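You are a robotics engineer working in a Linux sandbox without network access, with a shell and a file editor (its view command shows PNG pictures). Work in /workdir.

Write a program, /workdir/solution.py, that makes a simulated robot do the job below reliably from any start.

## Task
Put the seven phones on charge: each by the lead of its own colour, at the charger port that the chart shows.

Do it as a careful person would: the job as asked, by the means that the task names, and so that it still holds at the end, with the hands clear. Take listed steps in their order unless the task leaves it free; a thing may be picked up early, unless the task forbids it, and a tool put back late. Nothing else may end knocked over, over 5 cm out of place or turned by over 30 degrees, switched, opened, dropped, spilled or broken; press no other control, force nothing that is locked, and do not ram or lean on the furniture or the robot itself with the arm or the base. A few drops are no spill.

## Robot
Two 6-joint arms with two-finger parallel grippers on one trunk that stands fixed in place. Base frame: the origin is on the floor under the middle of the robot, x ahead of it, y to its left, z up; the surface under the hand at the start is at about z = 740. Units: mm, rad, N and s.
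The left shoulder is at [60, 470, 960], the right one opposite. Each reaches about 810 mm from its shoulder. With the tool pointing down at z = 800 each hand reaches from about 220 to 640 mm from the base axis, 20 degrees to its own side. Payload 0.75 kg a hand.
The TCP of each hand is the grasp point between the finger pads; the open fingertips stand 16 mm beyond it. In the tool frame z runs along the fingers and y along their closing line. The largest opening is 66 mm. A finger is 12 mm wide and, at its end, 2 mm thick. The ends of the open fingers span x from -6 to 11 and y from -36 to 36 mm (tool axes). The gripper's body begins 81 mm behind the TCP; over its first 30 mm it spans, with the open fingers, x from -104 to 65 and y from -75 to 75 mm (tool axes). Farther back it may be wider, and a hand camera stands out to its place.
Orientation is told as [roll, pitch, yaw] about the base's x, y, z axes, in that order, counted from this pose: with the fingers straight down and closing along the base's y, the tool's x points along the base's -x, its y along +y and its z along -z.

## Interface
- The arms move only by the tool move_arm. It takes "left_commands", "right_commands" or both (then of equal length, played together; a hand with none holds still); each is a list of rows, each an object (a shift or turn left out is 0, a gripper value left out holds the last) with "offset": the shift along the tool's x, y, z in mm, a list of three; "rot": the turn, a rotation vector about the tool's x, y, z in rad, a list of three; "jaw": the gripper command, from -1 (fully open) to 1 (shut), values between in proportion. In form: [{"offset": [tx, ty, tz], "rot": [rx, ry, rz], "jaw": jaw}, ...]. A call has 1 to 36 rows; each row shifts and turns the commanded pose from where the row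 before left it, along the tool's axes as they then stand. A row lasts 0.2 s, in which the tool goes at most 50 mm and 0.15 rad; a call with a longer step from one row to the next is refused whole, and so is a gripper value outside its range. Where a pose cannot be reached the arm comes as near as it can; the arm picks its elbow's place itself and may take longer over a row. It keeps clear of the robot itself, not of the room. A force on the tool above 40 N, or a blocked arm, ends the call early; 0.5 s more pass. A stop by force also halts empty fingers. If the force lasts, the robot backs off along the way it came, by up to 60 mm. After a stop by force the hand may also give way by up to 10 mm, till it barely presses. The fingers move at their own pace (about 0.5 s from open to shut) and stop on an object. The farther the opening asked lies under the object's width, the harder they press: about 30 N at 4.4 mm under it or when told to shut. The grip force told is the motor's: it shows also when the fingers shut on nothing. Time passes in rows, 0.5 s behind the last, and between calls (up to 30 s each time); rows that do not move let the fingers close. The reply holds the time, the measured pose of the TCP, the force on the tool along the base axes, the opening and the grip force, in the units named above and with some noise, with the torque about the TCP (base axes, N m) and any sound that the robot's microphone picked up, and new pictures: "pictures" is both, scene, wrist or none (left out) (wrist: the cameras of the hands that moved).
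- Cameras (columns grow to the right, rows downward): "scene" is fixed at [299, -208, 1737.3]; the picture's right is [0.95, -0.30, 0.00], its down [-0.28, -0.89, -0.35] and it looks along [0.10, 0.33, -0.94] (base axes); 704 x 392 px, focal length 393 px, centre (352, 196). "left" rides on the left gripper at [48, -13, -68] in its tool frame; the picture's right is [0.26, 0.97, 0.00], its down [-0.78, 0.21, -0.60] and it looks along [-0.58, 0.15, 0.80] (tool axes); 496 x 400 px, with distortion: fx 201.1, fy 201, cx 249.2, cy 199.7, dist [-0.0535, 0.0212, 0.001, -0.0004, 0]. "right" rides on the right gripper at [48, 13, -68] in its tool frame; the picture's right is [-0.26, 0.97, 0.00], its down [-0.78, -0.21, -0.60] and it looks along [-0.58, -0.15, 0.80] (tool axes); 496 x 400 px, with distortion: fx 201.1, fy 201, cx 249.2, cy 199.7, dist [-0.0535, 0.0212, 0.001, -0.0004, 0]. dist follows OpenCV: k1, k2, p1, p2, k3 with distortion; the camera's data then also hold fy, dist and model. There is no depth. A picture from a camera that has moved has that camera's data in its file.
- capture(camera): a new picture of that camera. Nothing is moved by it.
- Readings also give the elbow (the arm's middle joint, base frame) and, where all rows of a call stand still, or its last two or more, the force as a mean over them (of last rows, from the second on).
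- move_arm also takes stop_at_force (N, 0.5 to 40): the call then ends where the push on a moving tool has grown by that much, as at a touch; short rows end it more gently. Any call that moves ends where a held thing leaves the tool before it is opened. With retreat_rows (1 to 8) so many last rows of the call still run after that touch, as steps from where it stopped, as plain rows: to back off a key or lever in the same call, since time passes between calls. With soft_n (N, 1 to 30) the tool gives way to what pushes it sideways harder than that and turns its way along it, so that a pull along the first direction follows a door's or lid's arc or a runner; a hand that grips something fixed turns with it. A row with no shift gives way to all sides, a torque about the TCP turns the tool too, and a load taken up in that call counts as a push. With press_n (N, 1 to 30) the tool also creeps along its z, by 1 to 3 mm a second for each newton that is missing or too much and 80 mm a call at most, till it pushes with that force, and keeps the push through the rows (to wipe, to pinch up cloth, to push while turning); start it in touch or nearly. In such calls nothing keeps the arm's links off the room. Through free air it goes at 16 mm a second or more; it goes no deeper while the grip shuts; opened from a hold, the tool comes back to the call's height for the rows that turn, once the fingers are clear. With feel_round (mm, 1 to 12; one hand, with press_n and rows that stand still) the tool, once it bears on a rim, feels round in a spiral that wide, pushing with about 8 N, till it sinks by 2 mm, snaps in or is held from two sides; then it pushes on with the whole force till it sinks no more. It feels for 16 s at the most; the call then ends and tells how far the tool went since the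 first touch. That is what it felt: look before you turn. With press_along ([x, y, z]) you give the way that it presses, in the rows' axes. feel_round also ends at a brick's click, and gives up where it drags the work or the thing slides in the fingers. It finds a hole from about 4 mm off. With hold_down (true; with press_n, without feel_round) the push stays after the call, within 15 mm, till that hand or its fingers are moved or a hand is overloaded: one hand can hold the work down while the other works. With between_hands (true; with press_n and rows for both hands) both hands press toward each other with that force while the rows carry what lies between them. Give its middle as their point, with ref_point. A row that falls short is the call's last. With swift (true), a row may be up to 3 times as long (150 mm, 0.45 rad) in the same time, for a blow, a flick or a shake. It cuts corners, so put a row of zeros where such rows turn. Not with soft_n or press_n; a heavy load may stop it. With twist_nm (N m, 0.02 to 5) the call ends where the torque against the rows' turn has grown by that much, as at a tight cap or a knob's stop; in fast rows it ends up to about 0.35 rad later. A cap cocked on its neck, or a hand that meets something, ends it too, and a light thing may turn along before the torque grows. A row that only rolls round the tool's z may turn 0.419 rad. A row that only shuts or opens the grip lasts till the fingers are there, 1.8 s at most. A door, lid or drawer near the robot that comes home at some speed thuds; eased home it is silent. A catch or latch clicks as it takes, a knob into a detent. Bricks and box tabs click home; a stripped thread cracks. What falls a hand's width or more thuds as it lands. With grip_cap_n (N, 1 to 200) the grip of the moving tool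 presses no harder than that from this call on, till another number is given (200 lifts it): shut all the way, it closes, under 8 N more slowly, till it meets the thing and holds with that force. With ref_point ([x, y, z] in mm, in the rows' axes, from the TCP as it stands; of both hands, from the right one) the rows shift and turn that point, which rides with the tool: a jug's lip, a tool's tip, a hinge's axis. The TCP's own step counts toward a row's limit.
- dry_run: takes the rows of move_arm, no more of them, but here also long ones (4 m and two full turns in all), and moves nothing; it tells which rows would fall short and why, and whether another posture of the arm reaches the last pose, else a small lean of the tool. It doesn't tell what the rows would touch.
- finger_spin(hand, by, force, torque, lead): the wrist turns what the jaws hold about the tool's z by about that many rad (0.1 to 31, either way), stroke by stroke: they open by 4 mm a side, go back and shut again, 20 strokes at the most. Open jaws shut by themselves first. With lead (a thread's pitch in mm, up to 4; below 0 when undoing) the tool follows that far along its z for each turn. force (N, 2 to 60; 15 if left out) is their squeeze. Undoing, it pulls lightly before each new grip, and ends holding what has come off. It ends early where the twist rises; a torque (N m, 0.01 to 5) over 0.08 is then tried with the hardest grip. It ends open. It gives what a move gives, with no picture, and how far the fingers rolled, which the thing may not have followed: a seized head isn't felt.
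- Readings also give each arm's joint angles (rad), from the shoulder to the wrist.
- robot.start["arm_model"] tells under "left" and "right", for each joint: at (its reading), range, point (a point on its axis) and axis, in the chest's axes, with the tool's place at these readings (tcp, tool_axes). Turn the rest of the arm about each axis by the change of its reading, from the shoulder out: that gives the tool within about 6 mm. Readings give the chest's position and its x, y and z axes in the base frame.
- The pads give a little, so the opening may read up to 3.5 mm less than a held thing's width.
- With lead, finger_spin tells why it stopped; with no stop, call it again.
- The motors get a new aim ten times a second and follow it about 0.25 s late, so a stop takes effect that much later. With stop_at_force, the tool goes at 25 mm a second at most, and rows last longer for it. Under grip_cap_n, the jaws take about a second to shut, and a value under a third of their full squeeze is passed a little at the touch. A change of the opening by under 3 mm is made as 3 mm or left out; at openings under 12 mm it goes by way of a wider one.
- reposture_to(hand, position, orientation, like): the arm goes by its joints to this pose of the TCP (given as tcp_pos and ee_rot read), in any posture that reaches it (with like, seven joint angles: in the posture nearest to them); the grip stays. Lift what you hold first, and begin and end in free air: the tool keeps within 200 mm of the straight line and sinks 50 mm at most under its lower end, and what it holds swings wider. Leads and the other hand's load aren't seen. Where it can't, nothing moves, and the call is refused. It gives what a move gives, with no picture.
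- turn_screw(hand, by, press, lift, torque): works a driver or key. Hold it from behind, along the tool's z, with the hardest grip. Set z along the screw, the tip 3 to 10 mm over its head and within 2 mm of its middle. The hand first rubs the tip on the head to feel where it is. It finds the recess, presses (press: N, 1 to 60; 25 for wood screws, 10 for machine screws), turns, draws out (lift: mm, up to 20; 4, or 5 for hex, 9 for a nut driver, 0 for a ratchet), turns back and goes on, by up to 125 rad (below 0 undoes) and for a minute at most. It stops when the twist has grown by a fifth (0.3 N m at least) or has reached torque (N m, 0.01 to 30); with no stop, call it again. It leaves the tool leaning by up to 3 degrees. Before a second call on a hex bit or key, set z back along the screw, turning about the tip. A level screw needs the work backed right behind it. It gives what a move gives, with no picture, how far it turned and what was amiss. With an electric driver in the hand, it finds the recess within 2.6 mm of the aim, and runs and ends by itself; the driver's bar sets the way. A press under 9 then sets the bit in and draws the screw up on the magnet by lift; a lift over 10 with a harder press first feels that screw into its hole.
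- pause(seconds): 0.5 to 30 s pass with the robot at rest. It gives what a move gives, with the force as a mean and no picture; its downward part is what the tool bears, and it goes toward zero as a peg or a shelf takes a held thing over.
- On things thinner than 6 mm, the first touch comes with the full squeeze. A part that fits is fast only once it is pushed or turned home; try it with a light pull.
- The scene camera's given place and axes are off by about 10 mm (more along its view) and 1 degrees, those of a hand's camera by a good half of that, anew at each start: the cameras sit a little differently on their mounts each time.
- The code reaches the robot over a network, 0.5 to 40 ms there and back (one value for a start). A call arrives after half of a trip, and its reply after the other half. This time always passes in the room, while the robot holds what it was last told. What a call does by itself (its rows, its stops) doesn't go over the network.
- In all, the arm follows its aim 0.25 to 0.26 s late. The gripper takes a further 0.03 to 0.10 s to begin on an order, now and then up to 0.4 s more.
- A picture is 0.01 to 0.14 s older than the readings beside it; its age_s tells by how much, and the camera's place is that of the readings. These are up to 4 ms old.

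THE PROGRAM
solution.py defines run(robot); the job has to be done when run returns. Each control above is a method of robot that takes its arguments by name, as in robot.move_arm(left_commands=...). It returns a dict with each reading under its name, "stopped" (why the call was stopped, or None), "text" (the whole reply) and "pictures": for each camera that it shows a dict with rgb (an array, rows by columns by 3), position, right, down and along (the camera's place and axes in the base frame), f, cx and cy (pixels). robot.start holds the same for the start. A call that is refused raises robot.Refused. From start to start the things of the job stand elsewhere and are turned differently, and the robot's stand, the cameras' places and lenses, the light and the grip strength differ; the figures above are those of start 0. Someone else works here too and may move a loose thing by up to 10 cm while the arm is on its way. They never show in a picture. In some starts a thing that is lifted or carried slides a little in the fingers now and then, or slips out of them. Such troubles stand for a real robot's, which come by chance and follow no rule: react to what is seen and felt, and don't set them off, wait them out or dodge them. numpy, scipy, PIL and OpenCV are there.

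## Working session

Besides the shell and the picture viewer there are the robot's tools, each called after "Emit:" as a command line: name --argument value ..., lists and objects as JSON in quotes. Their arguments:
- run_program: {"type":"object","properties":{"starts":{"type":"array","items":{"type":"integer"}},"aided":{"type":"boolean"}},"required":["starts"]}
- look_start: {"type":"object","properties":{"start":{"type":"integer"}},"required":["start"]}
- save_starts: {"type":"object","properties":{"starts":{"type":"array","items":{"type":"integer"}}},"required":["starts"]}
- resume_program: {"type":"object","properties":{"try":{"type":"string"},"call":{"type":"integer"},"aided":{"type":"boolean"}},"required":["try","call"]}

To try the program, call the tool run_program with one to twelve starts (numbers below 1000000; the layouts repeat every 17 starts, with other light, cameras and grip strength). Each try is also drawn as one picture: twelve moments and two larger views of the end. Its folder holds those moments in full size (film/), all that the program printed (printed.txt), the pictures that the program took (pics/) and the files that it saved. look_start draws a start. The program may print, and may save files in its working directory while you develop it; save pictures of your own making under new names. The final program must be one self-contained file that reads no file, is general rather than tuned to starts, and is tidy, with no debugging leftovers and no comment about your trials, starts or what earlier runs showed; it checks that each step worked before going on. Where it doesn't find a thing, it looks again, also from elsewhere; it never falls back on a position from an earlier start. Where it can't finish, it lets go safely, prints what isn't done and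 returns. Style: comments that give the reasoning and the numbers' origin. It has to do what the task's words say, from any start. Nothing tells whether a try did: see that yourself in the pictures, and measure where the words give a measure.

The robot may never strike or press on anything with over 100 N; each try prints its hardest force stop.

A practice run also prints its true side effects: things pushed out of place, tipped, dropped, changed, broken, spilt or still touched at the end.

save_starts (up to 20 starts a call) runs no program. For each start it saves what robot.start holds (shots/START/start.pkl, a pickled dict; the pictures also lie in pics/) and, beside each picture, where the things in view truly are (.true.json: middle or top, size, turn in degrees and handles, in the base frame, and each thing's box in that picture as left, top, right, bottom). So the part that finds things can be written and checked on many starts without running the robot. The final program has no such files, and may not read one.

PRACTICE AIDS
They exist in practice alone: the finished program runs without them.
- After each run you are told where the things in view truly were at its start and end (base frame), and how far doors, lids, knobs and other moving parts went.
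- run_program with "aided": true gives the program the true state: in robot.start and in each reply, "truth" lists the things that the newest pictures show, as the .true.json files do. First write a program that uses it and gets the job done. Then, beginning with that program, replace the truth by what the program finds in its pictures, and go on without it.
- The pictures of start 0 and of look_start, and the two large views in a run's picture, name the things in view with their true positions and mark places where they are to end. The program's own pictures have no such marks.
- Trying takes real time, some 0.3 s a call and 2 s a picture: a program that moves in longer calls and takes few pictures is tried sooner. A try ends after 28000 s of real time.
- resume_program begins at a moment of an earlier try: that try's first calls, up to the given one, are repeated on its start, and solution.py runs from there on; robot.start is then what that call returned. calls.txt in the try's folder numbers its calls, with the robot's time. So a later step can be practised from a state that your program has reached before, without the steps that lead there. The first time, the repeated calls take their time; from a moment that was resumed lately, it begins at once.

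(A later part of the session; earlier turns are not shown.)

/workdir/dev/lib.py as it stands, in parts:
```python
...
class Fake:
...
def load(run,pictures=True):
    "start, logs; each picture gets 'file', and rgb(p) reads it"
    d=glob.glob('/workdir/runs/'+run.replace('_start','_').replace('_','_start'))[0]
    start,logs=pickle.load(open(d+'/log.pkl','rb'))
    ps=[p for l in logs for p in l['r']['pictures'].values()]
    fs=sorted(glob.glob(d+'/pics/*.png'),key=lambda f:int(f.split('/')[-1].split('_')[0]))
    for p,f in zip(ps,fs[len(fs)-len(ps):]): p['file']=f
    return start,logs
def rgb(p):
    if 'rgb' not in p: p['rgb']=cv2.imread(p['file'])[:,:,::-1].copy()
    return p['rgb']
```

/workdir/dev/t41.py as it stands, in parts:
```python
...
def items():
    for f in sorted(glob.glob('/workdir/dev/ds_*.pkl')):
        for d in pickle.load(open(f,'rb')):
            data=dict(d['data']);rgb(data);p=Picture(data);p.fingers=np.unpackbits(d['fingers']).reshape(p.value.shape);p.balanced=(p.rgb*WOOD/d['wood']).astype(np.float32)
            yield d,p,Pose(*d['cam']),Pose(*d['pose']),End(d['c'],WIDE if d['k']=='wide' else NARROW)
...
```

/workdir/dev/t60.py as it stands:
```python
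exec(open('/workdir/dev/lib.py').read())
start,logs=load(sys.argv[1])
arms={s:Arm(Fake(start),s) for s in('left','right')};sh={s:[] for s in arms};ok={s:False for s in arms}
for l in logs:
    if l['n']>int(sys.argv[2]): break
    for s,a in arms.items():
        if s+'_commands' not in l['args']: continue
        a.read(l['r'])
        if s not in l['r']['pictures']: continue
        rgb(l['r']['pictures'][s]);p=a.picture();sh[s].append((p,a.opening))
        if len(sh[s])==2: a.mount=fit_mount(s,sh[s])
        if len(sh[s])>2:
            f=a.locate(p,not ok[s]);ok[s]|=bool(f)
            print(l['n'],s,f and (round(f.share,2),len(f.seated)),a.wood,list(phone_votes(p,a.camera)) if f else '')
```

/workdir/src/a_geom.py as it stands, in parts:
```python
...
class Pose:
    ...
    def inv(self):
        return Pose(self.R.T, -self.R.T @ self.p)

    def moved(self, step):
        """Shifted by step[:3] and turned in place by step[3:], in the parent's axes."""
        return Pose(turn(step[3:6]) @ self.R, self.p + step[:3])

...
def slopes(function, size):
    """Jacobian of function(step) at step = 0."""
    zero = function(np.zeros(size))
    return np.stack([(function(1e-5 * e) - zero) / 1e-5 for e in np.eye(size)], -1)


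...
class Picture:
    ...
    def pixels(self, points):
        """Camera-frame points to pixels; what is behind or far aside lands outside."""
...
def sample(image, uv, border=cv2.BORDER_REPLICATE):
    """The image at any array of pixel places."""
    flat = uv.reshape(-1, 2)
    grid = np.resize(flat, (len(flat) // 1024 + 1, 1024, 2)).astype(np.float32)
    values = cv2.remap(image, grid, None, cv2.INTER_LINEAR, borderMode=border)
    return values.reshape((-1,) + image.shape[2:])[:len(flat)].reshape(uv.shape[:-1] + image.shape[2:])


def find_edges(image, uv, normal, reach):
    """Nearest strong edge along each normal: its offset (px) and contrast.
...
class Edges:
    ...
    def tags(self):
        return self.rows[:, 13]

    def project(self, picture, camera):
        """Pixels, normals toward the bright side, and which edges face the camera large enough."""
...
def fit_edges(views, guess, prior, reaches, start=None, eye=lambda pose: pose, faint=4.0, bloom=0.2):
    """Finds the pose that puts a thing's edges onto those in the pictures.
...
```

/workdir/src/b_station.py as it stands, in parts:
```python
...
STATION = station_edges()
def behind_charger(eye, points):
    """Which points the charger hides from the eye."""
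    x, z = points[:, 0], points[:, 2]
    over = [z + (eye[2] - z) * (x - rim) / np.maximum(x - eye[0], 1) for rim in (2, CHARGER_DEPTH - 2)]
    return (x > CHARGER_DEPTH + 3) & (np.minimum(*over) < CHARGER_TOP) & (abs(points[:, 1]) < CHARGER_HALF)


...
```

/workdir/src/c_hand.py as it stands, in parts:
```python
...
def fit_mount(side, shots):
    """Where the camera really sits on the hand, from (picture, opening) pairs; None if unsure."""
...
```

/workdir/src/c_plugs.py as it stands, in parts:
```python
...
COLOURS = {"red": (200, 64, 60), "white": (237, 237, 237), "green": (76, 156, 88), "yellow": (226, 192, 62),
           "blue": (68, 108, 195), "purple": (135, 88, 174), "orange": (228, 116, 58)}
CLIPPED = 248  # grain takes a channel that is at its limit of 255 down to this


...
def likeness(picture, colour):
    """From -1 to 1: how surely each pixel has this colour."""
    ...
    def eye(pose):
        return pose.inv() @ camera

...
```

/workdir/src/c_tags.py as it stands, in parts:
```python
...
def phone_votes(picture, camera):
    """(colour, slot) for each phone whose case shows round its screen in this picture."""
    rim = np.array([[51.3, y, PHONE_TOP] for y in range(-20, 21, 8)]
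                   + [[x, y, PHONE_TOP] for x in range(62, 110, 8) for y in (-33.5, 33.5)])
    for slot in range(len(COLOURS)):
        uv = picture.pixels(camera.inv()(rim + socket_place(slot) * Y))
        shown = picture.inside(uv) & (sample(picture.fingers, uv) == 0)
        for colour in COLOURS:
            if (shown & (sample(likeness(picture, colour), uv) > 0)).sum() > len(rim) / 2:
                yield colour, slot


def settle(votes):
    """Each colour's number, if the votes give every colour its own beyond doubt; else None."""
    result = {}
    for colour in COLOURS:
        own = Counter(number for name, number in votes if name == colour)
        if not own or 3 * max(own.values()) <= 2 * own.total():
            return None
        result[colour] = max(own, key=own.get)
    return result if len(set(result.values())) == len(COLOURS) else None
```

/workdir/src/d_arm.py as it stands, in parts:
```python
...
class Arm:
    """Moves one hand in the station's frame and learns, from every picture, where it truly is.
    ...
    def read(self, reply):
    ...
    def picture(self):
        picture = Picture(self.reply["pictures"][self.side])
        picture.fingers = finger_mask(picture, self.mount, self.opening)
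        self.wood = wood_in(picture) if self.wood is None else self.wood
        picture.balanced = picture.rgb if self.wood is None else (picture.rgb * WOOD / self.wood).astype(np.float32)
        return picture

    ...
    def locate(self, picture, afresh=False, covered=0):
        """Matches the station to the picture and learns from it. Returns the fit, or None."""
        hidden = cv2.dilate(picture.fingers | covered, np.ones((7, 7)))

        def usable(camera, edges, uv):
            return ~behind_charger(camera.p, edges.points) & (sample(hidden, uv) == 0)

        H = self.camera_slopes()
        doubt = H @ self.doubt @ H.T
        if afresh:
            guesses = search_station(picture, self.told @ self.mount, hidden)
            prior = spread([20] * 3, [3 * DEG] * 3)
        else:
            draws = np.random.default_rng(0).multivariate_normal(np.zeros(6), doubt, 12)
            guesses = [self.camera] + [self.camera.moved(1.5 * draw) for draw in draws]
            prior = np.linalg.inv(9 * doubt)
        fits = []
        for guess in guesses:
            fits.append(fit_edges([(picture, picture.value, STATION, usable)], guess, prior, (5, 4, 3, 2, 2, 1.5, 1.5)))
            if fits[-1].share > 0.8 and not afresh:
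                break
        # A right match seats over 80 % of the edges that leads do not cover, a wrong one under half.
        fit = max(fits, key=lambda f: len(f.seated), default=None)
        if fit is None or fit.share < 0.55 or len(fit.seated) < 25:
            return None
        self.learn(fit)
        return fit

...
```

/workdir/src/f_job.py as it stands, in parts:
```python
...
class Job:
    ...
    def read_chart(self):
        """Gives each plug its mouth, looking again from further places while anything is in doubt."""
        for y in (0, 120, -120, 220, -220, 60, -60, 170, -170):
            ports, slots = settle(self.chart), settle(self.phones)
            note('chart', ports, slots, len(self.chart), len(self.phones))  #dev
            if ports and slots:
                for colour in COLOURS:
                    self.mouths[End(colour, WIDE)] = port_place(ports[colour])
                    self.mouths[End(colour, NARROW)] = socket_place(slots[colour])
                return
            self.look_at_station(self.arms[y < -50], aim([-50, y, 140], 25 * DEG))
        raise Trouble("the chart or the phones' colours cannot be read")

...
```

View /workdir/v/a.png

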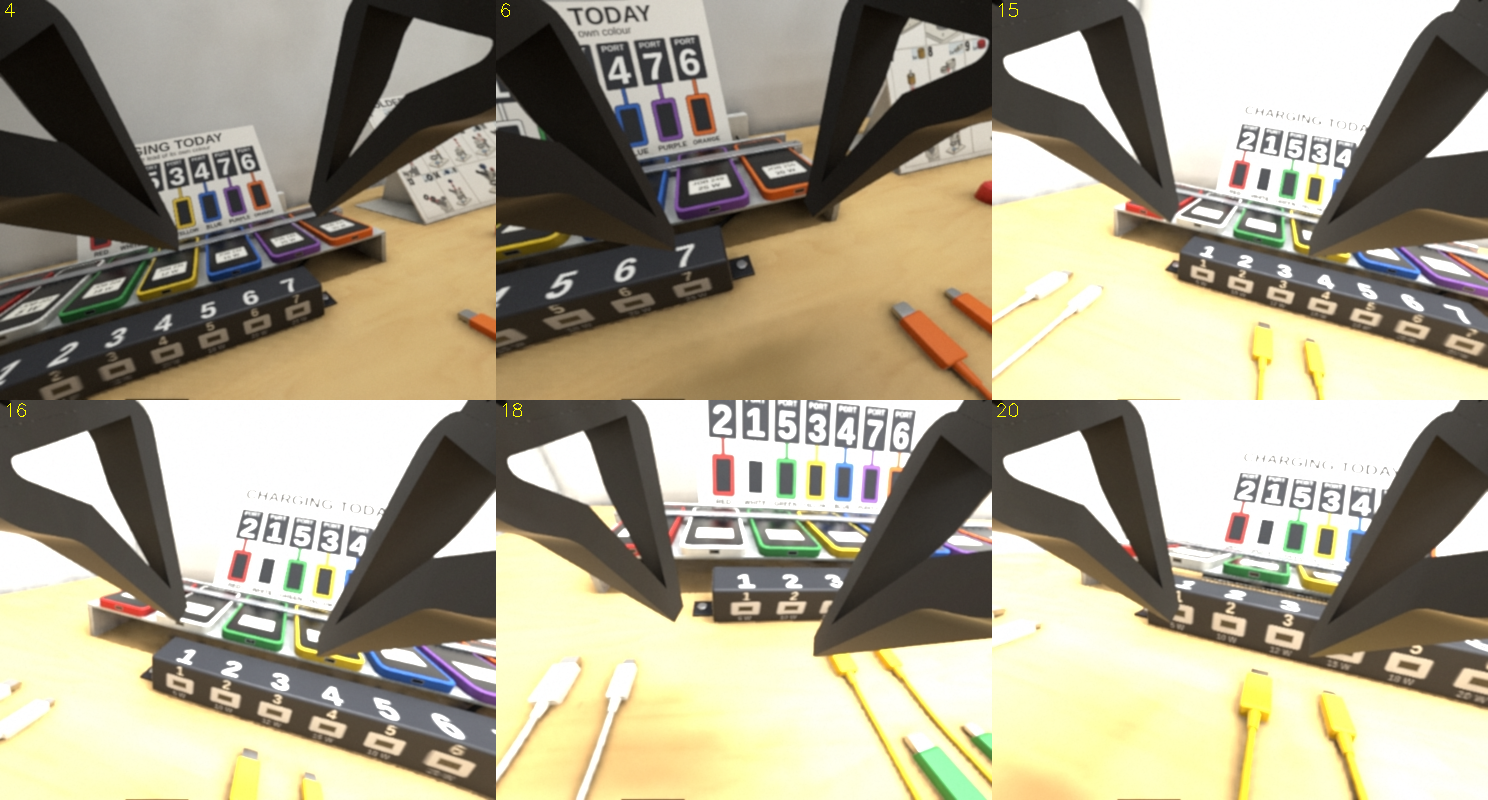

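```bash
cd /workdir; cat src/a_geom.py; sed -n 1,110p src/b_station.py
```

```text
from collections import Counter, namedtuple
from itertools import combinations, permutations

import cv2
import numpy as np
from scipy.spatial.transform import Rotation

X, Y, Z = np.eye(3)
DEG = np.pi / 180


# ---------------------------------------------------------------- geometry

def turn(vector):
    return Rotation.from_rotvec(vector).as_matrix()


def turn_vector(matrix):
    return Rotation.from_matrix(matrix).as_rotvec()


def unit(v):
    return v / np.maximum(np.linalg.norm(v, axis=-1, keepdims=True), 1e-9)


class Pose:
    """A frame in its parent: calling it maps points, @ chains frames."""

    def __init__(self, R=np.eye(3), p=(0, 0, 0)):
        self.R, self.p = np.array(R, float), np.array(p, float)

    def __matmul__(self, other):
        return Pose(self.R @ other.R, self(other.p))

    def __call__(self, points):
        return np.asarray(points, float) @ self.R.T + self.p

    def inv(self):
        return Pose(self.R.T, -self.R.T @ self.p)

    def moved(self, step):
        """Shifted by step[:3] and turned in place by step[3:], in the parent's axes."""
        return Pose(turn(step[3:6]) @ self.R, self.p + step[:3])

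    def shifted(self, shift):
        return Pose(self.R, self.p + shift)

    def minus(self, other):
        return np.r_[self.p - other.p, turn_vector(self.R @ other.R.T)]

    @property
    def heading(self):
        """Where the frame's y axis says that it faces, as an angle from the parent's x."""
        return np.arctan2(-self.R[0, 1], self.R[1, 1])


def slopes(function, size):
    """Jacobian of function(step) at step = 0."""
    zero = function(np.zeros(size))
    return np.stack([(function(1e-5 * e) - zero) / 1e-5 for e in np.eye(size)], -1)


def spread(*sigmas):
    """Information matrix of independent errors with these standard deviations."""
    return np.diag(1 / np.hstack(sigmas) ** 2.0)


# ---------------------------------------------------------------- pictures

class Picture:
    def __init__(self, data):
        self.rgb = data["rgb"].astype(np.float32)
        # The strongest channel tells any colour from black, whatever its hue.
        self.value = self.rgb.max(2)
        self.focal = np.array([data["f"], data.get("fy", data["f"])])
        self.centre = np.array([data["cx"], data["cy"]])
        self.dist = np.array(data.get("dist", np.zeros(5)), float)
        axes = np.array([data["right"], data["down"], data["along"]], float).T
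        self.told = Pose(Rotation.from_matrix(axes).as_matrix(), data["position"])
        self.likeness = {}

    def pixels(self, points):
        """Camera-frame points to pixels; what is behind or far aside lands outside."""
        xy = np.clip(points[..., :2] / np.maximum(points[..., 2:], 1.0), -2.2, 2.2)
        x, y = xy[..., 0], xy[..., 1]
        k1, k2, p1, p2, k3 = self.dist
        r2 = x * x + y * y
        radial = 1 + r2 * (k1 + r2 * (k2 + r2 * k3))
        bent = np.stack([x * radial + 2 * p1 * x * y + p2 * (r2 + 2 * x * x),
                         y * radial + p1 * (r2 + 2 * y * y) + 2 * p2 * x * y], -1)
        return np.where((points[..., 2:] > 1.0) & (r2[..., None] < 4), bent * self.focal + self.centre, -1e3)

    def cover(self, solids):
        """Mask of the pixels that these convex solids (camera-frame corners) cover."""
        mask = np.zeros(self.value.shape, np.uint8)
        for corners in solids:
            hull = cv2.convexHull((corners[:, :2] / np.maximum(corners[:, 2:], 1)).astype(np.float32))[:, 0]
            rim = np.concatenate([np.linspace(a, b, 12) for a, b in zip(hull, np.roll(hull, -1, 0))])
            rim /= np.maximum(1, np.linalg.norm(rim, axis=1, keepdims=True) / 1.9)
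            uv = self.pixels(10 * np.c_[rim, np.ones(len(rim))])
            cv2.fillPoly(mask, [np.round(8 * uv).astype(np.int32)], 1, shift=3)
        return mask

    def inside(self, uv, margin=3):
        return ((uv > margin) & (uv < np.array(self.value.shape[::-1]) - 1 - margin)).all(-1)


def sample(image, uv, border=cv2.BORDER_REPLICATE):
    """The image at any array of pixel places."""
    flat = uv.reshape(-1, 2)
    grid = np.resize(flat, (len(flat) // 1024 + 1, 1024, 2)).astype(np.float32)
    values = cv2.remap(image, grid, None, cv2.INTER_LINEAR, borderMode=border)
    return values.reshape((-1,) + image.shape[2:])[:len(flat)].reshape(uv.shape[:-1] + image.shape[2:])


def find_edges(image, uv, normal, reach):
    """Nearest strong edge along each normal: its offset (px) and contrast.

    In a grey image only a rise counts; in a colour image any change does.
    """
    steps = np.arange(-reach - 1.5, reach + 1.6, 0.5)
    line = uv[:, None] + steps[:, None] * normal[:, None]
    across = (normal[:, ::-1] * [1, -1])[:, None]
    profile = sum(sample(image, line + s * across) for s in (-1, 0, 1)) / 3
    rise = profile[:, 4:] + profile[:, 3:-1] - profile[:, 1:-3] - profile[:, :-4]
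    if image.ndim == 3:
        rise = np.linalg.norm(rise, axis=2)
    at = steps[2:-2]
    peak = (rise[:, 1:-1] >= rise[:, :-2]) & (rise[:, 1:-1] > rise[:, 2:])
    best = np.argmax(peak * rise[:, 1:-1] / (1 + (at[1:-1] / reach) ** 2), 1) + 1
    n = np.arange(len(uv))
    a, b, c = rise[n, best - 1], rise[n, best], rise[n, best + 1]
    offset = at[best] + 0.25 * (a - c) / np.minimum(a - 2 * b + c, -1e-6)
    found = peak[n, best - 1] & (b > 0)
    return np.where(found, offset, 0), np.where(found, b / 2, 0)


class Edges:
    """Points on a thing's edges, each with the edge's direction and its brighter side."""

    def __init__(self):
        self.rows = np.zeros((0, 14))

    def line(self, a, b, bright, count, face=(0, 0, 0), room=50.0, tag=0):
        """face: the surface's normal; room: mm to the next edge, which blurs into this one."""
        a, b = np.array(a, float), np.array(b, float)
        rows = [np.r_[a + (b - a) * t, unit(b - a), unit(np.array(bright, float)), face, room, tag]
                for t in (np.arange(count) + 0.5) / count]
        self.rows = np.vstack([self.rows, rows])

    @property
    def points(self):
        return self.rows[:, :3]

    @property
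    def tags(self):
        return self.rows[:, 13]

    def project(self, picture, camera):
        """Pixels, normals toward the bright side, and which edges face the camera large enough."""
        view = camera.inv()
        uv = picture.pixels(view(self.points))
        along = unit(picture.pixels(view(self.points + 0.1 * self.rows[:, 3:6])) - uv)
        normal = along[:, ::-1] * [1, -1]
        scale = 10 * ((picture.pixels(view(self.points + 0.1 * self.rows[:, 6:9])) - uv) * normal).sum(1)
        face = self.rows[:, 9:12]
        facing = ((unit(camera.p - self.points) * face).sum(1) > 0.2) | ~face.any(1)
        shown = picture.inside(uv) & facing & (abs(scale) * self.rows[:, 12] > 2)
        return uv, normal * np.sign(scale)[:, None], shown


# information: what the pictures say of the pose; seated: tags of the edges that sit right;
# share: their part of all edges that should show.
Fit = namedtuple("Fit", "pose information seated share")


def fit_edges(views, guess, prior, reaches, start=None, eye=lambda pose: pose, faint=4.0, bloom=0.2):
    """Finds the pose that puts a thing's edges onto those in the pictures.

    views: (picture, image, edges, usable); usable(camera, edges, uv) says what is not hidden.
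    eye(pose) is the camera in the thing's frame; prior is the information in the guess.
    """
    pose = start or guess
    for reach in reaches:
        information, pull, seated, count = np.zeros((6, 6)), np.zeros(6), [], 0
        for picture, image, edges, usable in views:
            uv, normal, shown = edges.project(picture, eye(pose))
            if usable:
                shown &= usable(eye(pose), edges, uv)
            if shown.sum() < 3:
                continue
            points, normal = edges.points[shown], normal[shown]
            offset, contrast = find_edges(image, uv[shown], normal, reach)
            J = slopes(lambda step: (picture.pixels(eye(pose.moved(step)).inv()(points)) * normal).sum(1), 6)
            # Neighbouring points share their errors, so each counts as good to half a pixel only.
            weight = (contrast > faint) * np.minimum(1, contrast / (4 * faint)) / (1 + (offset / (0.3 * reach)) ** 2)
            weight /= max(0.5, 0.25 * reach) ** 2
            # Blur makes bright parts look fatter: each kind of edge may be off as a whole.
            kinds = edges.tags[shown][:, None] == np.unique(edges.tags)
            A = np.c_[J, offset, kinds]
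            N = A.T @ (A * weight[:, None])
            N = N[:7, :7] - N[:7, 7:] @ np.linalg.solve(N[7:, 7:] + spread([bloom] * kinds.shape[1]), N[7:, :7])
            information += N[:6, :6]
            pull += N[:6, 6]
            count += shown.sum()
            seated += list(edges.tags[shown][(contrast > 2 * faint) & (abs(offset) < 0.6)])
        pose = pose.moved(np.linalg.solve(information + prior, pull - prior @ pose.minus(guess)))
    return Fit(pose, information, np.array(seated), len(seated) / max(count, 1))


# ---------------------------------------------------------------- the charging station
# Its frame is the program's world: the origin is on the table under the middle port, x runs
# into the ports and y along them to the left. The sizes (mm) are the station's own, measured
# by triangulation from hand-camera pictures; where it stands is found anew each time.

TABLE_Z = 740.0  # in the base frame, as the robot's description gives it
PORT_PITCH, PORT_Z = 46.0, 20.16
CHARGER_TOP, CHARGER_DEPTH, CHARGER_HALF = 42.2, 42.0, 168.0
PHONE_PITCH, PHONE_X, SOCKET_Z, PHONE_TOP = 84.0, 49.6, 55.83, 61.3
RACK_X, RACK_HALF = 48.0, 305.0

# Outlines of the numerals on the charger's top (mm to the right, mm behind its face).
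# The chart is set in the same type.
DIGITS = {
    1: "-1.5,26.1 -7.2,22.3 -6.9,19.1 -1.9,22 -1.6,7.4 -7,7.3 -6.8,4.1 7.4,4.1 7.3,7.2 2.8,7.3 2.3,8.3 "
       "2.5,25.8",
    2: "-3.8,25.7 -6.7,23.3 -7.8,19.8 -3.8,19.5 -2.2,22.1 0,22.5 2.2,21.3 2.1,18.2 -7.2,9.2 -8.1,4.4 6.8,4.3 "
       "6.8,7.8 -3.6,7.9 5.6,15.8 6.9,20 5.7,24 1.6,26.2",
    3: "-1.3,26.4 -5.9,24.5 -8.1,20.3 -4.1,19.8 -1.6,22.6 2,21.9 2.2,17.9 -2.7,16.7 -2.6,13.9 2.7,12.8 "
       "2.7,8.3 -1.6,7.3 -4.3,10.5 -8.1,10.2 -7.2,7.1 -4.5,4.8 0.5,4 5.4,5.5 7.3,9.6 6.4,13.3 3.5,15.4 "
       "6.6,18.4 6.5,22.6 3.9,25.4",
    4: "0.6,26.1 -8.5,11.9 -8.4,8.7 1.2,8.6 1.3,4.2 5.2,4.2 5.4,8.4 8.1,8.7 8.1,11.6 5.3,12 5.5,26 / "
       "1.2,21.3 1.3,11.8 -5.2,11.7",
    5: "-6.6,26.1 -7.3,13.8 -3.7,13.7 -1.3,15.2 1.2,15.1 3.1,13.2 3.1,9.8 1.2,7.6 -2.2,7.7 -4.2,10.1 "
       "-8.1,9.7 -6.4,6.1 -2.3,4.1 3.6,4.7 7.2,8.6 7.1,15 3.2,18.8 -3,18.2 -2.8,22 -2,22.6 6.1,22.7 6.3,25.5 "
       "5.3,26.1",
    6: "1.1,26.3 -3,25.5 -5.8,23.1 -7.5,19.1 -7.7,12.1 -5.9,7 -2.5,4.4 2.1,4.3 5.8,6.5 7.2,10.5 6.6,15 "
       "4,17.7 0.3,18.3 -3.6,16.6 -3,20.2 -1.3,22.4 1.1,22.4 3.2,20.5 6.7,21.2 4.9,24.8 / -0.8,14.9 1.9,14.3 "
       "3,11.8 2.5,8.6 0.2,7.3 -2.1,8 -3.3,10.3 -3.1,13.5",
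    7: "7,26.2 -6.5,26.3 -7.8,25.5 -7.7,22.4 2.7,22.3 -3.1,12.1 -4.7,4.3 -0.4,4.3 1.3,12.5 7.2,22.9",
}
DIGITS = {n: [np.array([p.split(",") for p in loop.split()], float) for loop in text.split("/")]
          for n, text in DIGITS.items()}
DIGIT_MIDDLE = 15.2


def port_place(number):
    return np.array([0, PORT_PITCH * (4 - number), PORT_Z])


def socket_place(slot):
    """Socket of the phone in this slot of the rack, counted from 0 at the left."""
    return np.array([PHONE_X, PHONE_PITCH * (3 - slot), SOCKET_Z])


def station_edges():
    edges = Edges()

    def frame(middle, width, height, inward, corner, counts, room, tag):
        for s in (1, -1):
            w, h = (width / 2 - corner) * Y, (height / 2 - corner) * Z
            top, side = middle + s * height / 2 * Z, middle + s * width / 2 * Y
            edges.line(top - w, top + w, -inward * s * Z, counts[0], -X, room, tag)
            edges.line(side - h, side + h, -inward * s * Y, counts[1], -X, room, tag + 0.5)

    for number, loops in DIGITS.items():
        port = port_place(number)
        foot = port[1] * Y
        frame(port, 28.22, 16.32, 1, 2.0, (8, 5), 5.7, 0)  # light bezel
        frame(port, 13.34, 5.73, -1, 1.0, (4, 2), 3.3, 1)  # dark mouth
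        edges.line(foot - 23 * Y, foot + 23 * Y, -Z, 4, -X, 7, 2)
        for loop in loops:
            top = foot + np.c_[loop[:, 1], -loop[:, 0], np.full(len(loop), CHARGER_TOP)]
            # The face repeats the numeral at 0.45 of that size.
            face = foot + np.c_[0 * loop[:, 0], -0.446 * loop[:, 0], 28.66 + 0.446 * loop[:, 1]]
            for outline, normal, room, tag in ((top, Z, 4.0, 3), (face, -X, 2.0, 4)):
                for a, b in zip(outline, np.roll(outline, -1, 0)):
                    length = np.linalg.norm(b - a)
                    if length > 1.5:
                        edges.line(a, b, np.cross(normal, b - a), max(1, int(length / 3)), normal, room,
                                   tag + 0.5 * (abs(b - a)[1] < 0.7 * length))
        socket = socket_place(number - 1)
        frame(socket, 9.12, 3.1, -1, 0.8, (4, 2), 2.2, 5)
        top = np.array([0, socket[1], PHONE_TOP])
        edges.line(top + [52.95, -22, 0], top + [52.95, 22, 0], -X, 10, Z, 4, 6)  # screen in its case
        for s, x in ((1, 74.37), (-1, 104.15)):  # white label on the screen
            edges.line(top + [62, 31.75 * s, 0], top + [125, 31.75 * s, 0], s * Y, 8, Z, 4, 7)
            edges.line(top + [76, 21.39 * s, 0], top + [102, 21.39 * s, 0], -s * Y, 6, Z, 4, 8)
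            edges.line(top + [x, -19, 0], top + [x, 19, 0], s * X, 8, Z, 4, 9)
    return edges


STATION = station_edges()


def behind_charger(eye, points):
    """Which points the charger hides from the eye."""
    x, z = points[:, 0], points[:, 2]
    over = [z + (eye[2] - z) * (x - rim) / np.maximum(x - eye[0], 1) for rim in (2, CHARGER_DEPTH - 2)]
    return (x > CHARGER_DEPTH + 3) & (np.minimum(*over) < CHARGER_TOP) & (abs(points[:, 1]) < CHARGER_HALF)


def on_station(eye, points):
    """Which points lie under or, from the eye, behind the charger or the rack."""
    covered, height = False, points[..., 2:]
    for front, half, top in ((0, CHARGER_HALF, CHARGER_TOP), (RACK_X, RACK_HALF, PHONE_TOP)):
        for z in (height, (height + top) / 2, top):
            at = points + (eye - points) * (z - height) / (eye[2] - height)
            covered = covered | ((at[..., 0] > front) & (abs(at[..., 1]) < half) & (height[..., 0] < top))
    return covered


def numeral_scores(flat, squeezes, rows, columns):
    """How well each numeral matches at each place of a flattened view, within so many pixels round it.

    Each squeeze is a matrix that takes the outline's millimetres to pixels.
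    """
    padded = cv2.copyMakeBorder(flat, rows, rows, columns, columns, cv2.BORDER_REPLICATE)
```

```bash
cd /workdir; cat > dev/t61.py <<'E'
exec(open('/workdir/dev/lib.py').read())
for run,side in (('030_127','left'),('030_23','right'),('030_137','left'),('030_4','left')):
  start,logs=load(run)
  arms={s:Arm(Fake(start),s) for s in('left','right')};sh={s:[] for s in arms};ok={s:False for s in arms};R=[]
  for l in logs:
    if l['n']>34: break
    for s,a in arms.items():
        if s+'_commands' not in l['args'] or s!=side: continue
        a.read(l['r'])
        if s not in l['r']['pictures']: continue
        rgb(l['r']['pictures'][s]);p=a.picture();sh[s].append((p,a.opening))
        if len(sh[s])==2: a.mount=fit_mount(s,sh[s])
        if len(sh[s])>2:
            f=a.locate(p,not ok[s]);ok[s]|=bool(f)
            print(l['n'],f and round(f.share,2),end=' | ')
            if f:
                uv,n,shown=STATION.project(p,f.pose);shown&=~behind_charger(f.pose.p,STATION.points)&(sample(cv2.dilate(p.fingers,np.ones((7,7))),uv)==0)
                off,con=find_edges(p.value,uv[shown],n[shown],2)
                top=np.max([sample(p.value,uv[shown]+k*n[shown]) for k in (0.5,1,1.5,2)],0)
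                R.append(np.c_[STATION.tags[shown],off,con,top,sample(p.value,uv[shown])])
  R=np.vstack(R);print('\n',run,a.wood)
  for t in np.unique(R[:,0]):
    r=R[(R[:,0]==t)&(R[:,2]>8)]
    c=r[:,3]>=CLIPPED
    print(t,len(r),'clipped',c.sum(),'off free %.2f clipped %.2f +- %.2f'%(np.median(r[~c,1]) if (~c).any() else 0,np.median(r[c,1]) if c.any() else 0,np.std(r[c,1]) if c.any() else 0))
E
python dev/t61.py
```

```text
14 None | 15 0.65 | 16 0.59 | 17 0.57 | 18 None | 19 0.68 | 20 0.8 | 22 0.56 | 23 None | 27 None | 31 0.56 | 32 None | 
 030_127 None
0.0 657 clipped 249 off free -0.12 clipped -0.26 +- 0.20
0.5 402 clipped 92 off free -0.13 clipped -0.22 +- 0.18
1.0 328 clipped 120 off free 0.02 clipped -0.30 +- 0.21
1.5 162 clipped 45 off free 0.07 clipped -0.03 +- 0.32
2.0 172 clipped 171 off free -1.16 clipped -0.62 +- 0.43
3.0 402 clipped 400 off free -0.38 clipped -0.92 +- 0.27
3.5 414 clipped 405 off free -0.91 clipped -1.18 +- 0.28
4.0 84 clipped 35 off free -0.17 clipped -0.28 +- 0.28
4.5 161 clipped 48 off free -0.51 clipped -0.47 +- 0.37
5.0 30 clipped 4 off free 0.14 clipped 0.49 +- 0.08
5.5 42 clipped 0 off free -0.13 clipped 0.00 +- 0.00
6.0 66 clipped 54 off free -0.44 clipped -0.67 +- 0.24
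7.0 196 clipped 165 off free -0.58 clipped -0.57 +- 0.30
8.0 145 clipped 142 off free -0.89 clipped -0.92 +- 0.25
9.0 15 clipped 15 off free 0.00 clipped -1.07 +- 0.14
4 0.74 | 5 0.87 | 6 0.85 | 7 0.93 | 8 0.84 | 9 0.9 | 28 None | 29 None | 30 0.84 | 31 0.86 | 32 0.85 | 33 0.83 | 
 030_23 [332.73 274.5  183.  ]
0.0 678 clipped 0 off free 0.03 clipped 0.00 +- 0.00
0.5 411 clipped 0 off free 0.01 clipped 0.00 +- 0.00
1.0 323 clipped 0 off free 0.08 clipped 0.00 +- 0.00
1.5 168 clipped 0 off free 0.12 clipped 0.00 +- 0.00
2.0 177 clipped 64 off free -0.38 clipped -0.50 +- 0.48
3.0 382 clipped 381 off free -0.39 clipped -0.48 +- 0.21
3.5 458 clipped 451 off free -0.63 clipped -0.68 +- 0.25
4.0 83 clipped 0 off free -0.05 clipped 0.00 +- 0.00
4.5 163 clipped 0 off free -0.22 clipped 0.00 +- 0.00
5.0 34 clipped 0 off free -0.11 clipped 0.00 +- 0.00
5.5 43 clipped 0 off free -0.04 clipped 0.00 +- 0.00
6.0 35 clipped 34 off free 0.07 clipped -0.16 +- 0.13
7.0 311 clipped 156 off free -0.14 clipped -0.19 +- 0.15
8.0 250 clipped 249 off free -0.44 clipped -0.45 +- 0.10
9.0 6 clipped 6 off free 0.00 clipped -0.39 +- 0.04
14 0.9 | 15 0.92 | 16 0.88 | 17 0.89 | 18 0.9 | 19 0.88 | 21 None | 22 1.0 | 23 0.89 | 24 0.93 | 25 0.9 | 26 0.88 | 31 0.94 | 32 0.95 | 33 0.87 | 34 0.92 | 
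 030_137 None
0.0 818 clipped 0 off free -0.15 clipped 0.00 +- 0.00
0.5 536 clipped 0 off free -0.15 clipped 0.00 +- 0.00
1.0 245 clipped 0 off free -0.09 clipped 0.00 +- 0.00
1.5 198 clipped 0 off free 0.08 clipped 0.00 +- 0.00
2.0 215 clipped 0 off free -0.59 clipped 0.00 +- 0.00
3.0 640 clipped 347 off free -0.36 clipped -0.32 +- 0.20
3.5 607 clipped 393 off free -0.49 clipped -0.52 +- 0.22
4.0 78 clipped 0 off free -0.18 clipped 0.00 +- 0.00
4.5 117 clipped 0 off free -0.35 clipped 0.00 +- 0.00
5.0 20 clipped 0 off free 0.11 clipped 0.00 +- 0.00
5.5 45 clipped 0 off free -0.13 clipped 0.00 +- 0.00
6.0 136 clipped 16 off free -0.40 clipped -0.50 +- 0.06
7.0 527 clipped 52 off free -0.32 clipped -0.37 +- 0.07
8.0 387 clipped 301 off free -0.22 clipped -0.27 +- 0.13
9.0 168 clipped 91 off free 0.05 clipped 0.03 +- 0.11
13 0.96 | 14 0.95 | 15 0.95 | 16 0.96 | 17 0.93 | 18 0.9 | 20 0.92 | 21 1.0 | 22 0.96 | 23 0.97 | 24 0.94 | 25 0.96 | 30 0.96 | 31 0.99 | 32 0.96 | 33 0.98 | 
 030_4 None
0.0 808 clipped 0 off free -0.02 clipped 0.00 +- 0.00
0.5 558 clipped 0 off free -0.04 clipped 0.00 +- 0.00
1.0 248 clipped 0 off free -0.03 clipped 0.00 +- 0.00
1.5 197 clipped 0 off free 0.12 clipped 0.00 +- 0.00
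2.0 216 clipped 0 off free -0.62 clipped 0.00 +- 0.00
3.0 629 clipped 132 off free -0.14 clipped -0.14 +- 0.17
3.5 596 clipped 197 off free -0.27 clipped -0.26 +- 0.18
4.0 81 clipped 0 off free -0.12 clipped 0.00 +- 0.00
4.5 136 clipped 0 off free -0.27 clipped 0.00 +- 0.00
5.0 34 clipped 0 off free -0.14 clipped 0.00 +- 0.00
5.5 51 clipped 0 off free -0.14 clipped 0.00 +- 0.00
6.0 170 clipped 0 off free -0.19 clipped 0.00 +- 0.00
7.0 581 clipped 19 off free -0.11 clipped -0.15 +- 0.08
8.0 419 clipped 290 off free -0.04 clipped -0.08 +- 0.11
9.0 127 clipped 52 off free 0.16 clipped 0.05 +- 0.11
```

```bash
cd /workdir; cp -r src old/src_030; python - <<'E'
import re
p='src/a_geom.py';s=open(p).read()
s=s.replace("""DEG = np.pi / 180
""","""DEG = np.pi / 180
CLIPPED = 248  # grain takes a channel that is at its limit of 255 down to this
""")
s=s.replace("""            J = slopes(lambda step: (picture.pixels(eye(pose.moved(step)).inv()(points)) * normal).sum(1), 6)
""","""            # Overexposed parts spread into their dark neighbours, all by about the same amount.
            glaring = sample(picture.value, uv[shown] + 1.5 * normal) >= CLIPPED
            if edges is STATION and glaring.sum() > 40:
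                offset -= glaring * min(np.median(offset[glaring]) + 0.2, 0)
            J = slopes(lambda step: (picture.pixels(eye(pose.moved(step)).inv()(points)) * normal).sum(1), 6)
""")
open(p,'w').write(s)
p='src/c_plugs.py';s=open(p).read()
s=s.replace("CLIPPED = 248  # grain takes a channel that is at its limit of 255 down to this\n","")
open(p,'w').write(s)
p='src/c_tags.py';s=open(p).read()
s=s.replace("""            if (shown & (sample(likeness(picture, colour), uv) > 0)).sum() > len(rim) / 2:""",
"""            if (shown & (sample(likeness(picture, colour), uv) > 0)).sum() > max(shown.sum(), 12) / 2:""")
s=s.replace('''def settle(votes):
    """Each colour's number, if the votes give every colour its own beyond doubt; else None."""
    result = {}
    for colour in COLOURS:
        own = Counter(number for name, number in votes if name == colour)
        if not own or 3 * max(own.values()) <= 2 * own.total():
            return None
        result[colour] = max(own, key=own.get)
    return result if len(set(result.values())) == len(COLOURS) else None
''','''def settle(votes, numbers, unread):
    """Each colour's number, if the votes give all but `unread` colours their own beyond doubt; else None."""
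    result = {}
    for colour in COLOURS:
        own = Counter(number for name, number in votes if name == colour)
        if own and 3 * max(own.values()) > 2 * own.total():
            result[colour] = max(own, key=own.get)
    spare = set(numbers) - set(result.values())
    if len(spare) == len(COLOURS) - len(result) <= unread:
        return {colour: result[colour] if colour in result else spare.pop() for colour in COLOURS}
    return None
''')
open(p,'w').write(s)
p='src/f_job.py';s=open(p).read()
s=s.replace("""        for y in (0, 120, -120, 220, -220, 60, -60, 170, -170):
            ports, slots = settle(self.chart), settle(self.phones)
""","""        for looks, y in enumerate((0, 120, -120, 220, -220, 60, -60, 170, -170)):
            # Where a fair search leaves one colour unread, it has the number that is left over.
            ports, slots = settle(self.chart, range(1, 8), looks > 4), settle(self.phones, range(7), looks > 4)
""")
open(p,'w').write(s)
E
python dev/t61.py | grep '|'; python dev/t60.py 030_127 34 | cut -c1-200 | sed -n 7,20p
```

```text
14 0.84 | 15 0.89 | 16 0.89 | 17 0.84 | 18 0.93 | 19 0.7 | 20 0.83 | 22 0.91 | 23 0.66 | 27 0.83 | 31 0.89 | 32 0.9 | 
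4 0.88 | 5 0.94 | 6 0.93 | 7 0.98 | 8 0.93 | 9 0.9 | 28 None | 29 None | 30 0.93 | 31 0.91 | 32 0.92 | 33 0.94 | 
14 0.93 | 15 0.93 | 16 0.93 | 17 0.91 | 18 0.9 | 19 0.88 | 21 None | 22 1.0 | 23 0.93 | 24 0.95 | 25 0.92 | 26 0.88 | 31 0.96 | 32 0.95 | 33 0.96 | 34 0.95 | 
13 0.96 | 14 0.95 | 15 0.95 | 16 0.96 | 17 0.93 | 18 0.9 | 20 0.92 | 21 1.0 | 22 0.96 | 23 0.97 | 24 0.94 | 25 0.96 | 30 0.96 | 31 0.99 | 32 0.96 | 33 0.98 | 
14 left (0.84, 496) [330.91 273.   182.  ] [('red', 0), ('white', 1), ('green', 2), ('yellow', 3), ('blue', 4), ('purple', 5)]
15 left (0.89, 450) [330.91 273.   182.  ] [('white', 1), ('green', 2), ('yellow', 3), ('blue', 4), ('purple', 5)]
16 left (0.89, 484) [330.91 273.   182.  ] [('red', 0), ('white', 1), ('green', 2), ('yellow', 3), ('blue', 4)]
17 left (0.84, 369) [330.91 273.   182.  ] [('white', 1), ('green', 2)]
18 left (0.93, 208) [330.91 273.   182.  ] [('white', 1), ('green', 2), ('yellow', 3)]
19 left (0.7, 274) [330.91 273.   182.  ] [('white', 1), ('green', 2)]
20 left (0.83, 232) [330.91 273.   182.  ] [('white', 1), ('green', 2), ('yellow', 3)]
22 left (0.91, 559) [330.91 273.   182.  ] [('red', 0), ('green', 2), ('yellow', 3), ('purple', 5)]
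23 left (0.66, 319) [330.91 273.   182.  ] [('white', 1), ('green', 2)]
25 right (0.91, 442) [181. 150.  99.] [('green', 2), ('blue', 4), ('purple', 5)]
27 left (0.83, 255) [330.91 273.   182.  ] [('red', 0), ('white', 1)]
29 right (0.91, 273) [181. 150.  99.] [('blue', 4), ('purple', 5), ('orange', 6)]
31 left (0.89, 501) [330.91 273.   182.  ] [('white', 1), ('green', 2), ('yellow', 3), ('blue', 4)]
32 left (0.9, 350) [330.91 273.   182.  ] [('red', 0), ('white', 1), ('yellow', 3)]
```

```bash
cd /workdir; python - <<'E'
p='src/a_geom.py';s=open(p).read()
s=s.replace("eye=lambda pose: pose, faint=4.0, bloom=0.2):","eye=lambda pose: pose, faint=4.0, bloom=0.2, glare=False):")
s=s.replace("if edges is STATION and glaring.sum() > 40:","if glare and glaring.sum() > 40:")
open(p,'w').write(s)
p='src/d_arm.py';s=open(p).read()
s=s.replace("""        fits = []
        for guess in guesses:
            fits.append(fit_edges([(picture, picture.value, STATION, usable)], guess, prior, (5, 4, 3, 2, 2, 1.5, 1.5)))
""","""        fits, views = [], [(picture, picture.value, STATION, usable)]
        for guess in guesses:
            fits.append(fit_edges(views, guess, prior, (5, 4, 3, 2, 2, 1.5, 1.5), glare=True))
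""")
open(p,'w').write(s)
E
python dev/sum.py 025 | cut -c1-260; python dev/sum.py 024 | cut -c1-200; cat dev/sum.py
```

```text
025_0 | 29ROOM:yn~ 47ROOM:gn~ 65gw 99gn | 143bw 187bn | 233yn 267yw | 309rw 347rn | 392ww 428wn | 469pw 505pn | 548ow 584on |

025_1 | 29ROOM:bn~ 46ROOM:bw~ 63pn 100pw | 146ROOM:yn~ 164ROOM:gn~ 182gw 217gn 234gn 251gn | 295bw 329bn | 374yn 409yw | 454rw 495rn | 544ww 580wn | 624ow 658on |

025_10 | 35ROOM:yn~ 53ROOM:gn~ 70gw 104gn | 147ROOM:bn~ 164ROOM:bw~ 181pn 214pw | 257bw 292bn 309bn | 370yn 464yw | 510rw 546rn | 591ww 624wn | 667ow 701on |

025_11 | 28ROOM:bn~ 45ROOM:bw~ 67pn 101pw | 169ROOM:yn~ 187ROOM:gn~ 204gw 237gn | 277bw 310bn | 353yn 386yw | 430ROOM:rn~ 448rw 482rn | 530ww 566wn | 609ow~ 626ow 663on |

025_12 | 28ww 63wn | 104ROOM:bn~ 121ROOM:bw~ 140pn 176pw | 221ROOM:gn~ 242yn 275yw | 319ROOM:rn~ 337rw 372rn | 417gw 433gw 466gn | 508bw 544bn 560bn | 604ow~ 621ow 658on |

025_13 | 39ROOM:rw~ 56ROOM:rn! 58ROOM:rn~ 75ww 117wn | 161rw 196rn 218rn 233rn | 274ww! 283ww! 288TUG:ww! 289ww 309ww! 325ww 340ww 376wn 397wn | 444ROOM:yw~ 462ROOM:yn~ 479ROOM:gn~ 498gw 532gn! | 591ROOM:bn~ 613ROOM:bw~ 630pn~ 655pn 702pw 723pw~ 741pw 757pw! 7

025_15 | 29ROOM:rn~ 48rw 83rn | 132ww 168wn | 212ROOM:bw~ 229pn 263pw~ 282pw 300pw | 345gw 379gn | 418ROOM:yn~ 436yw 476yn | 519bw~ 536bw 570bn | 617ow 652on |

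025_16 | 29ROOM:wn~ 47rw 82rn | 128ww 163wn 183wn! 212wn | 253gw 287gn | 328ROOM:bn~ 345ROOM:bw~ 362pn 397pw | 439ROOM:bw~ 456ow 490on | 536bw 570bn 587bn | 630yn 665yw | 707ww 737ww |

025_4 | 28ROOM:yw~ 46ROOM:yn~ 64ROOM:gn~ 82gw 116gn! 151gn | 224rw 261rn | 307ww 340wn | 406ROOM:bn~ 423ROOM:pn 424pw~ 447pw! 626pw! 791TUG:pw 804pw 842pn~ 861pn | 904bw~ 921bw 957bn | 1001ROOM:yn~ 1019yw 1070yn | 1114ow~ 1131ow 1168on |

025_5 | 29ROOM:pn~ 47ROOM:gn~ 64bw~ 82bw 116bn | 162ROOM:ww~ 180ROOM:wn~ 197rw 232rn | 280ROOM:wn~ 298ww 332wn | 377pn 412pw 427pw! 443pw! 444TUG:pw 464pw | 506bn | 552ROOM:gw~ 571yn 605yw 620yw | 663gw 696gn | 742ow 778on | 830rw! 843rw! 858TUG:rw 871rw |

025_7 | 29rw 65rn! 77rn | 119ROOM:bn~ 136pn 170pw | 214gw 247gn | 289bw~ 306bw 341bn! 362bn! 429TUG:bn! 431bn | 474yn 509yw | 554ww 590wn | 635ow 668on |

025_9 | 35ROOM:bn~ 52ROOM:bw~ 70pn~ 89pn 125pw~ 143pw! 336pw | 379ROOM:yn~ 397gn 441gw | 485bw 520bn | 564yn 599yw | 642rw 679rn | 784ww 821wn | 867ow 903on |

024_1 | 29ROOM:bn~ 45ROOM:bw~ 61pn! 156pn 188pw | 233ROOM:yn~ 250ROOM:gn~ 266gw 300gn | 344bw 378bn | 422yn 457yw | 500rw 536rn | 582ww 618wn | 661ow 695on |

024_12 | 28ww 61wn | 103ROOM:bn~ 119ROOM:bw~ 135pn 167pw | 211ROOM:gn~ 228yn 258yw | 301ROOM:rn~ 318rw 350rn | 394bw 409bw 445bn | 490gw 510gw 543gn 557gn | 599ow~ 615ow~ 631ow 729on |

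024_13 | 49ROOM:rw~ 65ROOM:rn~ 81ww 116wn! 131wn 149wn! 176TUG:wn 188wn | 231rw 246rw 279rn | 320ROOM:yw~ 337ROOM:yn~ 353ROOM:gn~ 371gw 403gn | 446ROOM:bn~ 462ROOM:bw~ 478pn 511pw 528pw 543pw | 588ow 

024_14 | 29ROOM:pw~ 45bw 79bn | 123yn 158yw | 201gw 238gn 256gn | 325rw 360rn | 405ww 438wn | 482pn 519pw 533pw | 576ow 610on |

024_15 | 29ROOM:rn~ 47rw 82rn | 128ww 163wn | 206ROOM:bw~ 222pn 252pw~ 270pw~ 290pw | 338gw 371gn 388gn! 399gn! 422TUG:gn 434gn! 445gn! 460TUG:gn | 481ROOM:gn~ 498ROOM:yn~ 514yw 530yw! 553yw 568yw! 59

024_16 | 29ROOM:wn~ 46rw 79rn | 125ww 158wn 175wn 190wn | 229gw 262gn | 303ROOM:bn~ 319ROOM:bw~ 335pn 369pw | 410bw 424bw~ 440bw 474bn | 521yn 554yw | 595ow 631on |

024_2 | 44ROOM:yn~ 61gw 94gn! 113gn | 154rw 189rn | 232ww 266wn | 308ROOM:bw~ 324ROOM:bn 339pn 373pw | 416bw~ 432bw 466bn | 511yn 544yw | 585ow 617on |

024_3 | 28pn 60pw | 103ROOM:yn~ 120gw 153gn | 195yn 229yw | 273rw 309rn | 354ww 390wn | 432bw~ 448bw 487bn | 538ow~ 554ow~ 570ow 602on |

024_4 | 28ROOM:yw~ 45ROOM:yn~ 62ROOM:gn~ 79gw 111gn | 151ROOM:bn~ 167ROOM:bw~ 184pn~! 197pn~ 214pn~ 230pn~ 246pn~ 262pn~ 278pn 310pw 339pw 357pw! 379pw 394pw | 436bw 469bn | 512ROOM:yn~ 529yw 584yn | 

024_5 | 29ROOM:pn~ 46ROOM:gn~ 62bw~ 79bw~ 95bw~ 111bw~ 127bw~ 143bw~ 159bw~ 175bn | 218ROOM:ww~ 235ROOM:wn~ 251rw 286rn | 330ww 364wn | 410pn 443pw | 485ROOM:bw~ 503ROOM:gw~ 520yn 556yw 570yw | 615gw 

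024_6 | 29ROOM:rn~ 46rw 78rn | 121ROOM:gn~ 138gw 171gn | 212ROOM:ow 225pn 256pw | 301bw~ 317bw~ 333bw 365bn | 408yn 423yn! 438yn 453yn 486yw 504yw | 544ww 579wn | 620ow 652on 668on |

024_8 | 29ROOM:yw~ 46ROOM:yn~ 62ROOM:gn~ 81gw 112gn 128gn | 170ROOM:bn~ 186ROOM:bw~ 202pn 235pw | 281yn 313yw | 355ROOM:wn~ 372rw 407rn | 449ww 486wn | 528bw~ 544bw 580bn | 623ow 658on |

import sys,glob
for name in sys.argv[1:]:
  for run in sorted(glob.glob('/workdir/runs/'+name.replace('_','_start')+('' if '_' in name else '*'))):
    out=[]
    for l in open(run+'/notes.txt'):
        w=l.split()
        if len(w)<3: continue
        if w[1]=='=====':
            if w[2]=='survey': out.append('|')
            elif w[2] in('room','tug'): out.append(f'{w[0][1:]}{w[2].upper()}:{w[3][0]}{w[4][0]}')
            else: out.append(f'{w[0][1:]}{w[2][0]}{w[3][0]}')
        elif w[1]=='shift': out[-1]+='~'
        elif w[1]=='TROUBLE': out[-1]+='!'
    print(run.split('/')[-1].replace('start',''),' '.join(out));print()
```

```bash
cd /workdir; grep -h " lead \| relay " runs/030_start{9,13,4,2,15}/notes.txt | cut -c1-150 | grep -v '\[\]$'; cat dev/mos.py; python dev/mos.py 2 0.8 030_9: 030_13: 030_4: 030_2: 030_15: 030_5:
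```

```text
#43 lead green wide 34 [(31, 'purple'), (32, 'purple')]
#43 lead green narrow 34 [(30, 'purple'), (31, 'purple')]
#49 lead green narrow 38 [(30, 'purple'), (31, 'purple'), (32, 'purple')]
#51 relay green 8.81 wide 28 [-158.53  -51.65    2.  ] 19.62 1.00 90.00 -55.12 left
#32 lead green narrow 37 [(21, 'purple'), (22, 'purple')]
#33 lead yellow wide 51 [(18, 'red'), (32, 'red'), (41, 'red'), (42, 'red')]
#33 lead yellow narrow 51 [(26, 'red'), (38, 'red'), (49, 'red')]
#36 lead purple wide 34 [(28, 'green'), (29, 'green')]
#39 lead yellow wide 51 [(18, 'red'), (32, 'red'), (42, 'red')]
#39 lead yellow narrow 51 [(26, 'red'), (38, 'red'), (49, 'red')]
#40 relay yellow 1.10 narrow 44 [-189.22  192.83    2.  ] 16.44 -1.00 90.00 76.94 left
#79 lead green narrow 37 [(20, 'purple'), (21, 'purple')]
#80 relay green 2.08 narrow 28 [-125.8  -104.46    2.  ] 39.05 1.00 -90.00 -7.75 left
#49 lead yellow wide 32 [(12, 'green'), (13, 'green'), (16, 'green'), (17, 'green')]
#55 lead yellow wide 33 [(12, 'green'), (13, 'green'), (16, 'green'), (17, 'green')]
#56 relay yellow 2.23 wide 28 [-245.85  100.93    2.  ] 7.34 1.00 90.00 87.70 left
#34 lead yellow narrow 33 [(19, 'green')]
#38 lead purple wide 51 [(23, 'green'), (24, 'green'), (27, 'yellow')]
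#42 lead purple wide 51 [(23, 'green'), (24, 'green'), (27, 'yellow')]
#43 relay purple 1.64 narrow 30 [-187.92  -37.47    2.  ] -28.22 1.00 -90.00 -98.65 left
#71 lead yellow narrow 32 [(8, 'green'), (9, 'green'), (10, 'green'), (13, 'green'), (14, 'green'), (28, 'purple'), (29, 'purple')]
#72 relay yellow 1.48 wide 30 [-245.35   27.21    2.  ] 10.79 1.00 90.00 18.22 left
import sys,glob,cv2,numpy as np
# cols scale run:call,call ... (first mosaic at or after each call)
cols=int(sys.argv[1]);sc=float(sys.argv[2]);ims=[]
for a in sys.argv[3:]:
    r,cs=a.split(':');fs=sorted(glob.glob('/workdir/runs/'+r.replace('_','_start')+'/mos/*.png'))
    for f in (fs if cs=='' else [next((f for f in fs if int(f[-8:-4])>=int(c)),fs[-1]) for c in cs.split(',')]):
        im=cv2.imread(f);cv2.putText(im,r,(100,390),0,.8,(255,255,255),2)
        ims.append(cv2.resize(im,None,fx=sc,fy=sc,interpolation=cv2.INTER_AREA))
while len(ims)%cols: ims.append(np.zeros_like(ims[0]))
cv2.imwrite('/workdir/v/a.png',np.vstack([np.hstack(ims[i:i+cols]) for i in range(0,len(ims),cols)]))
```

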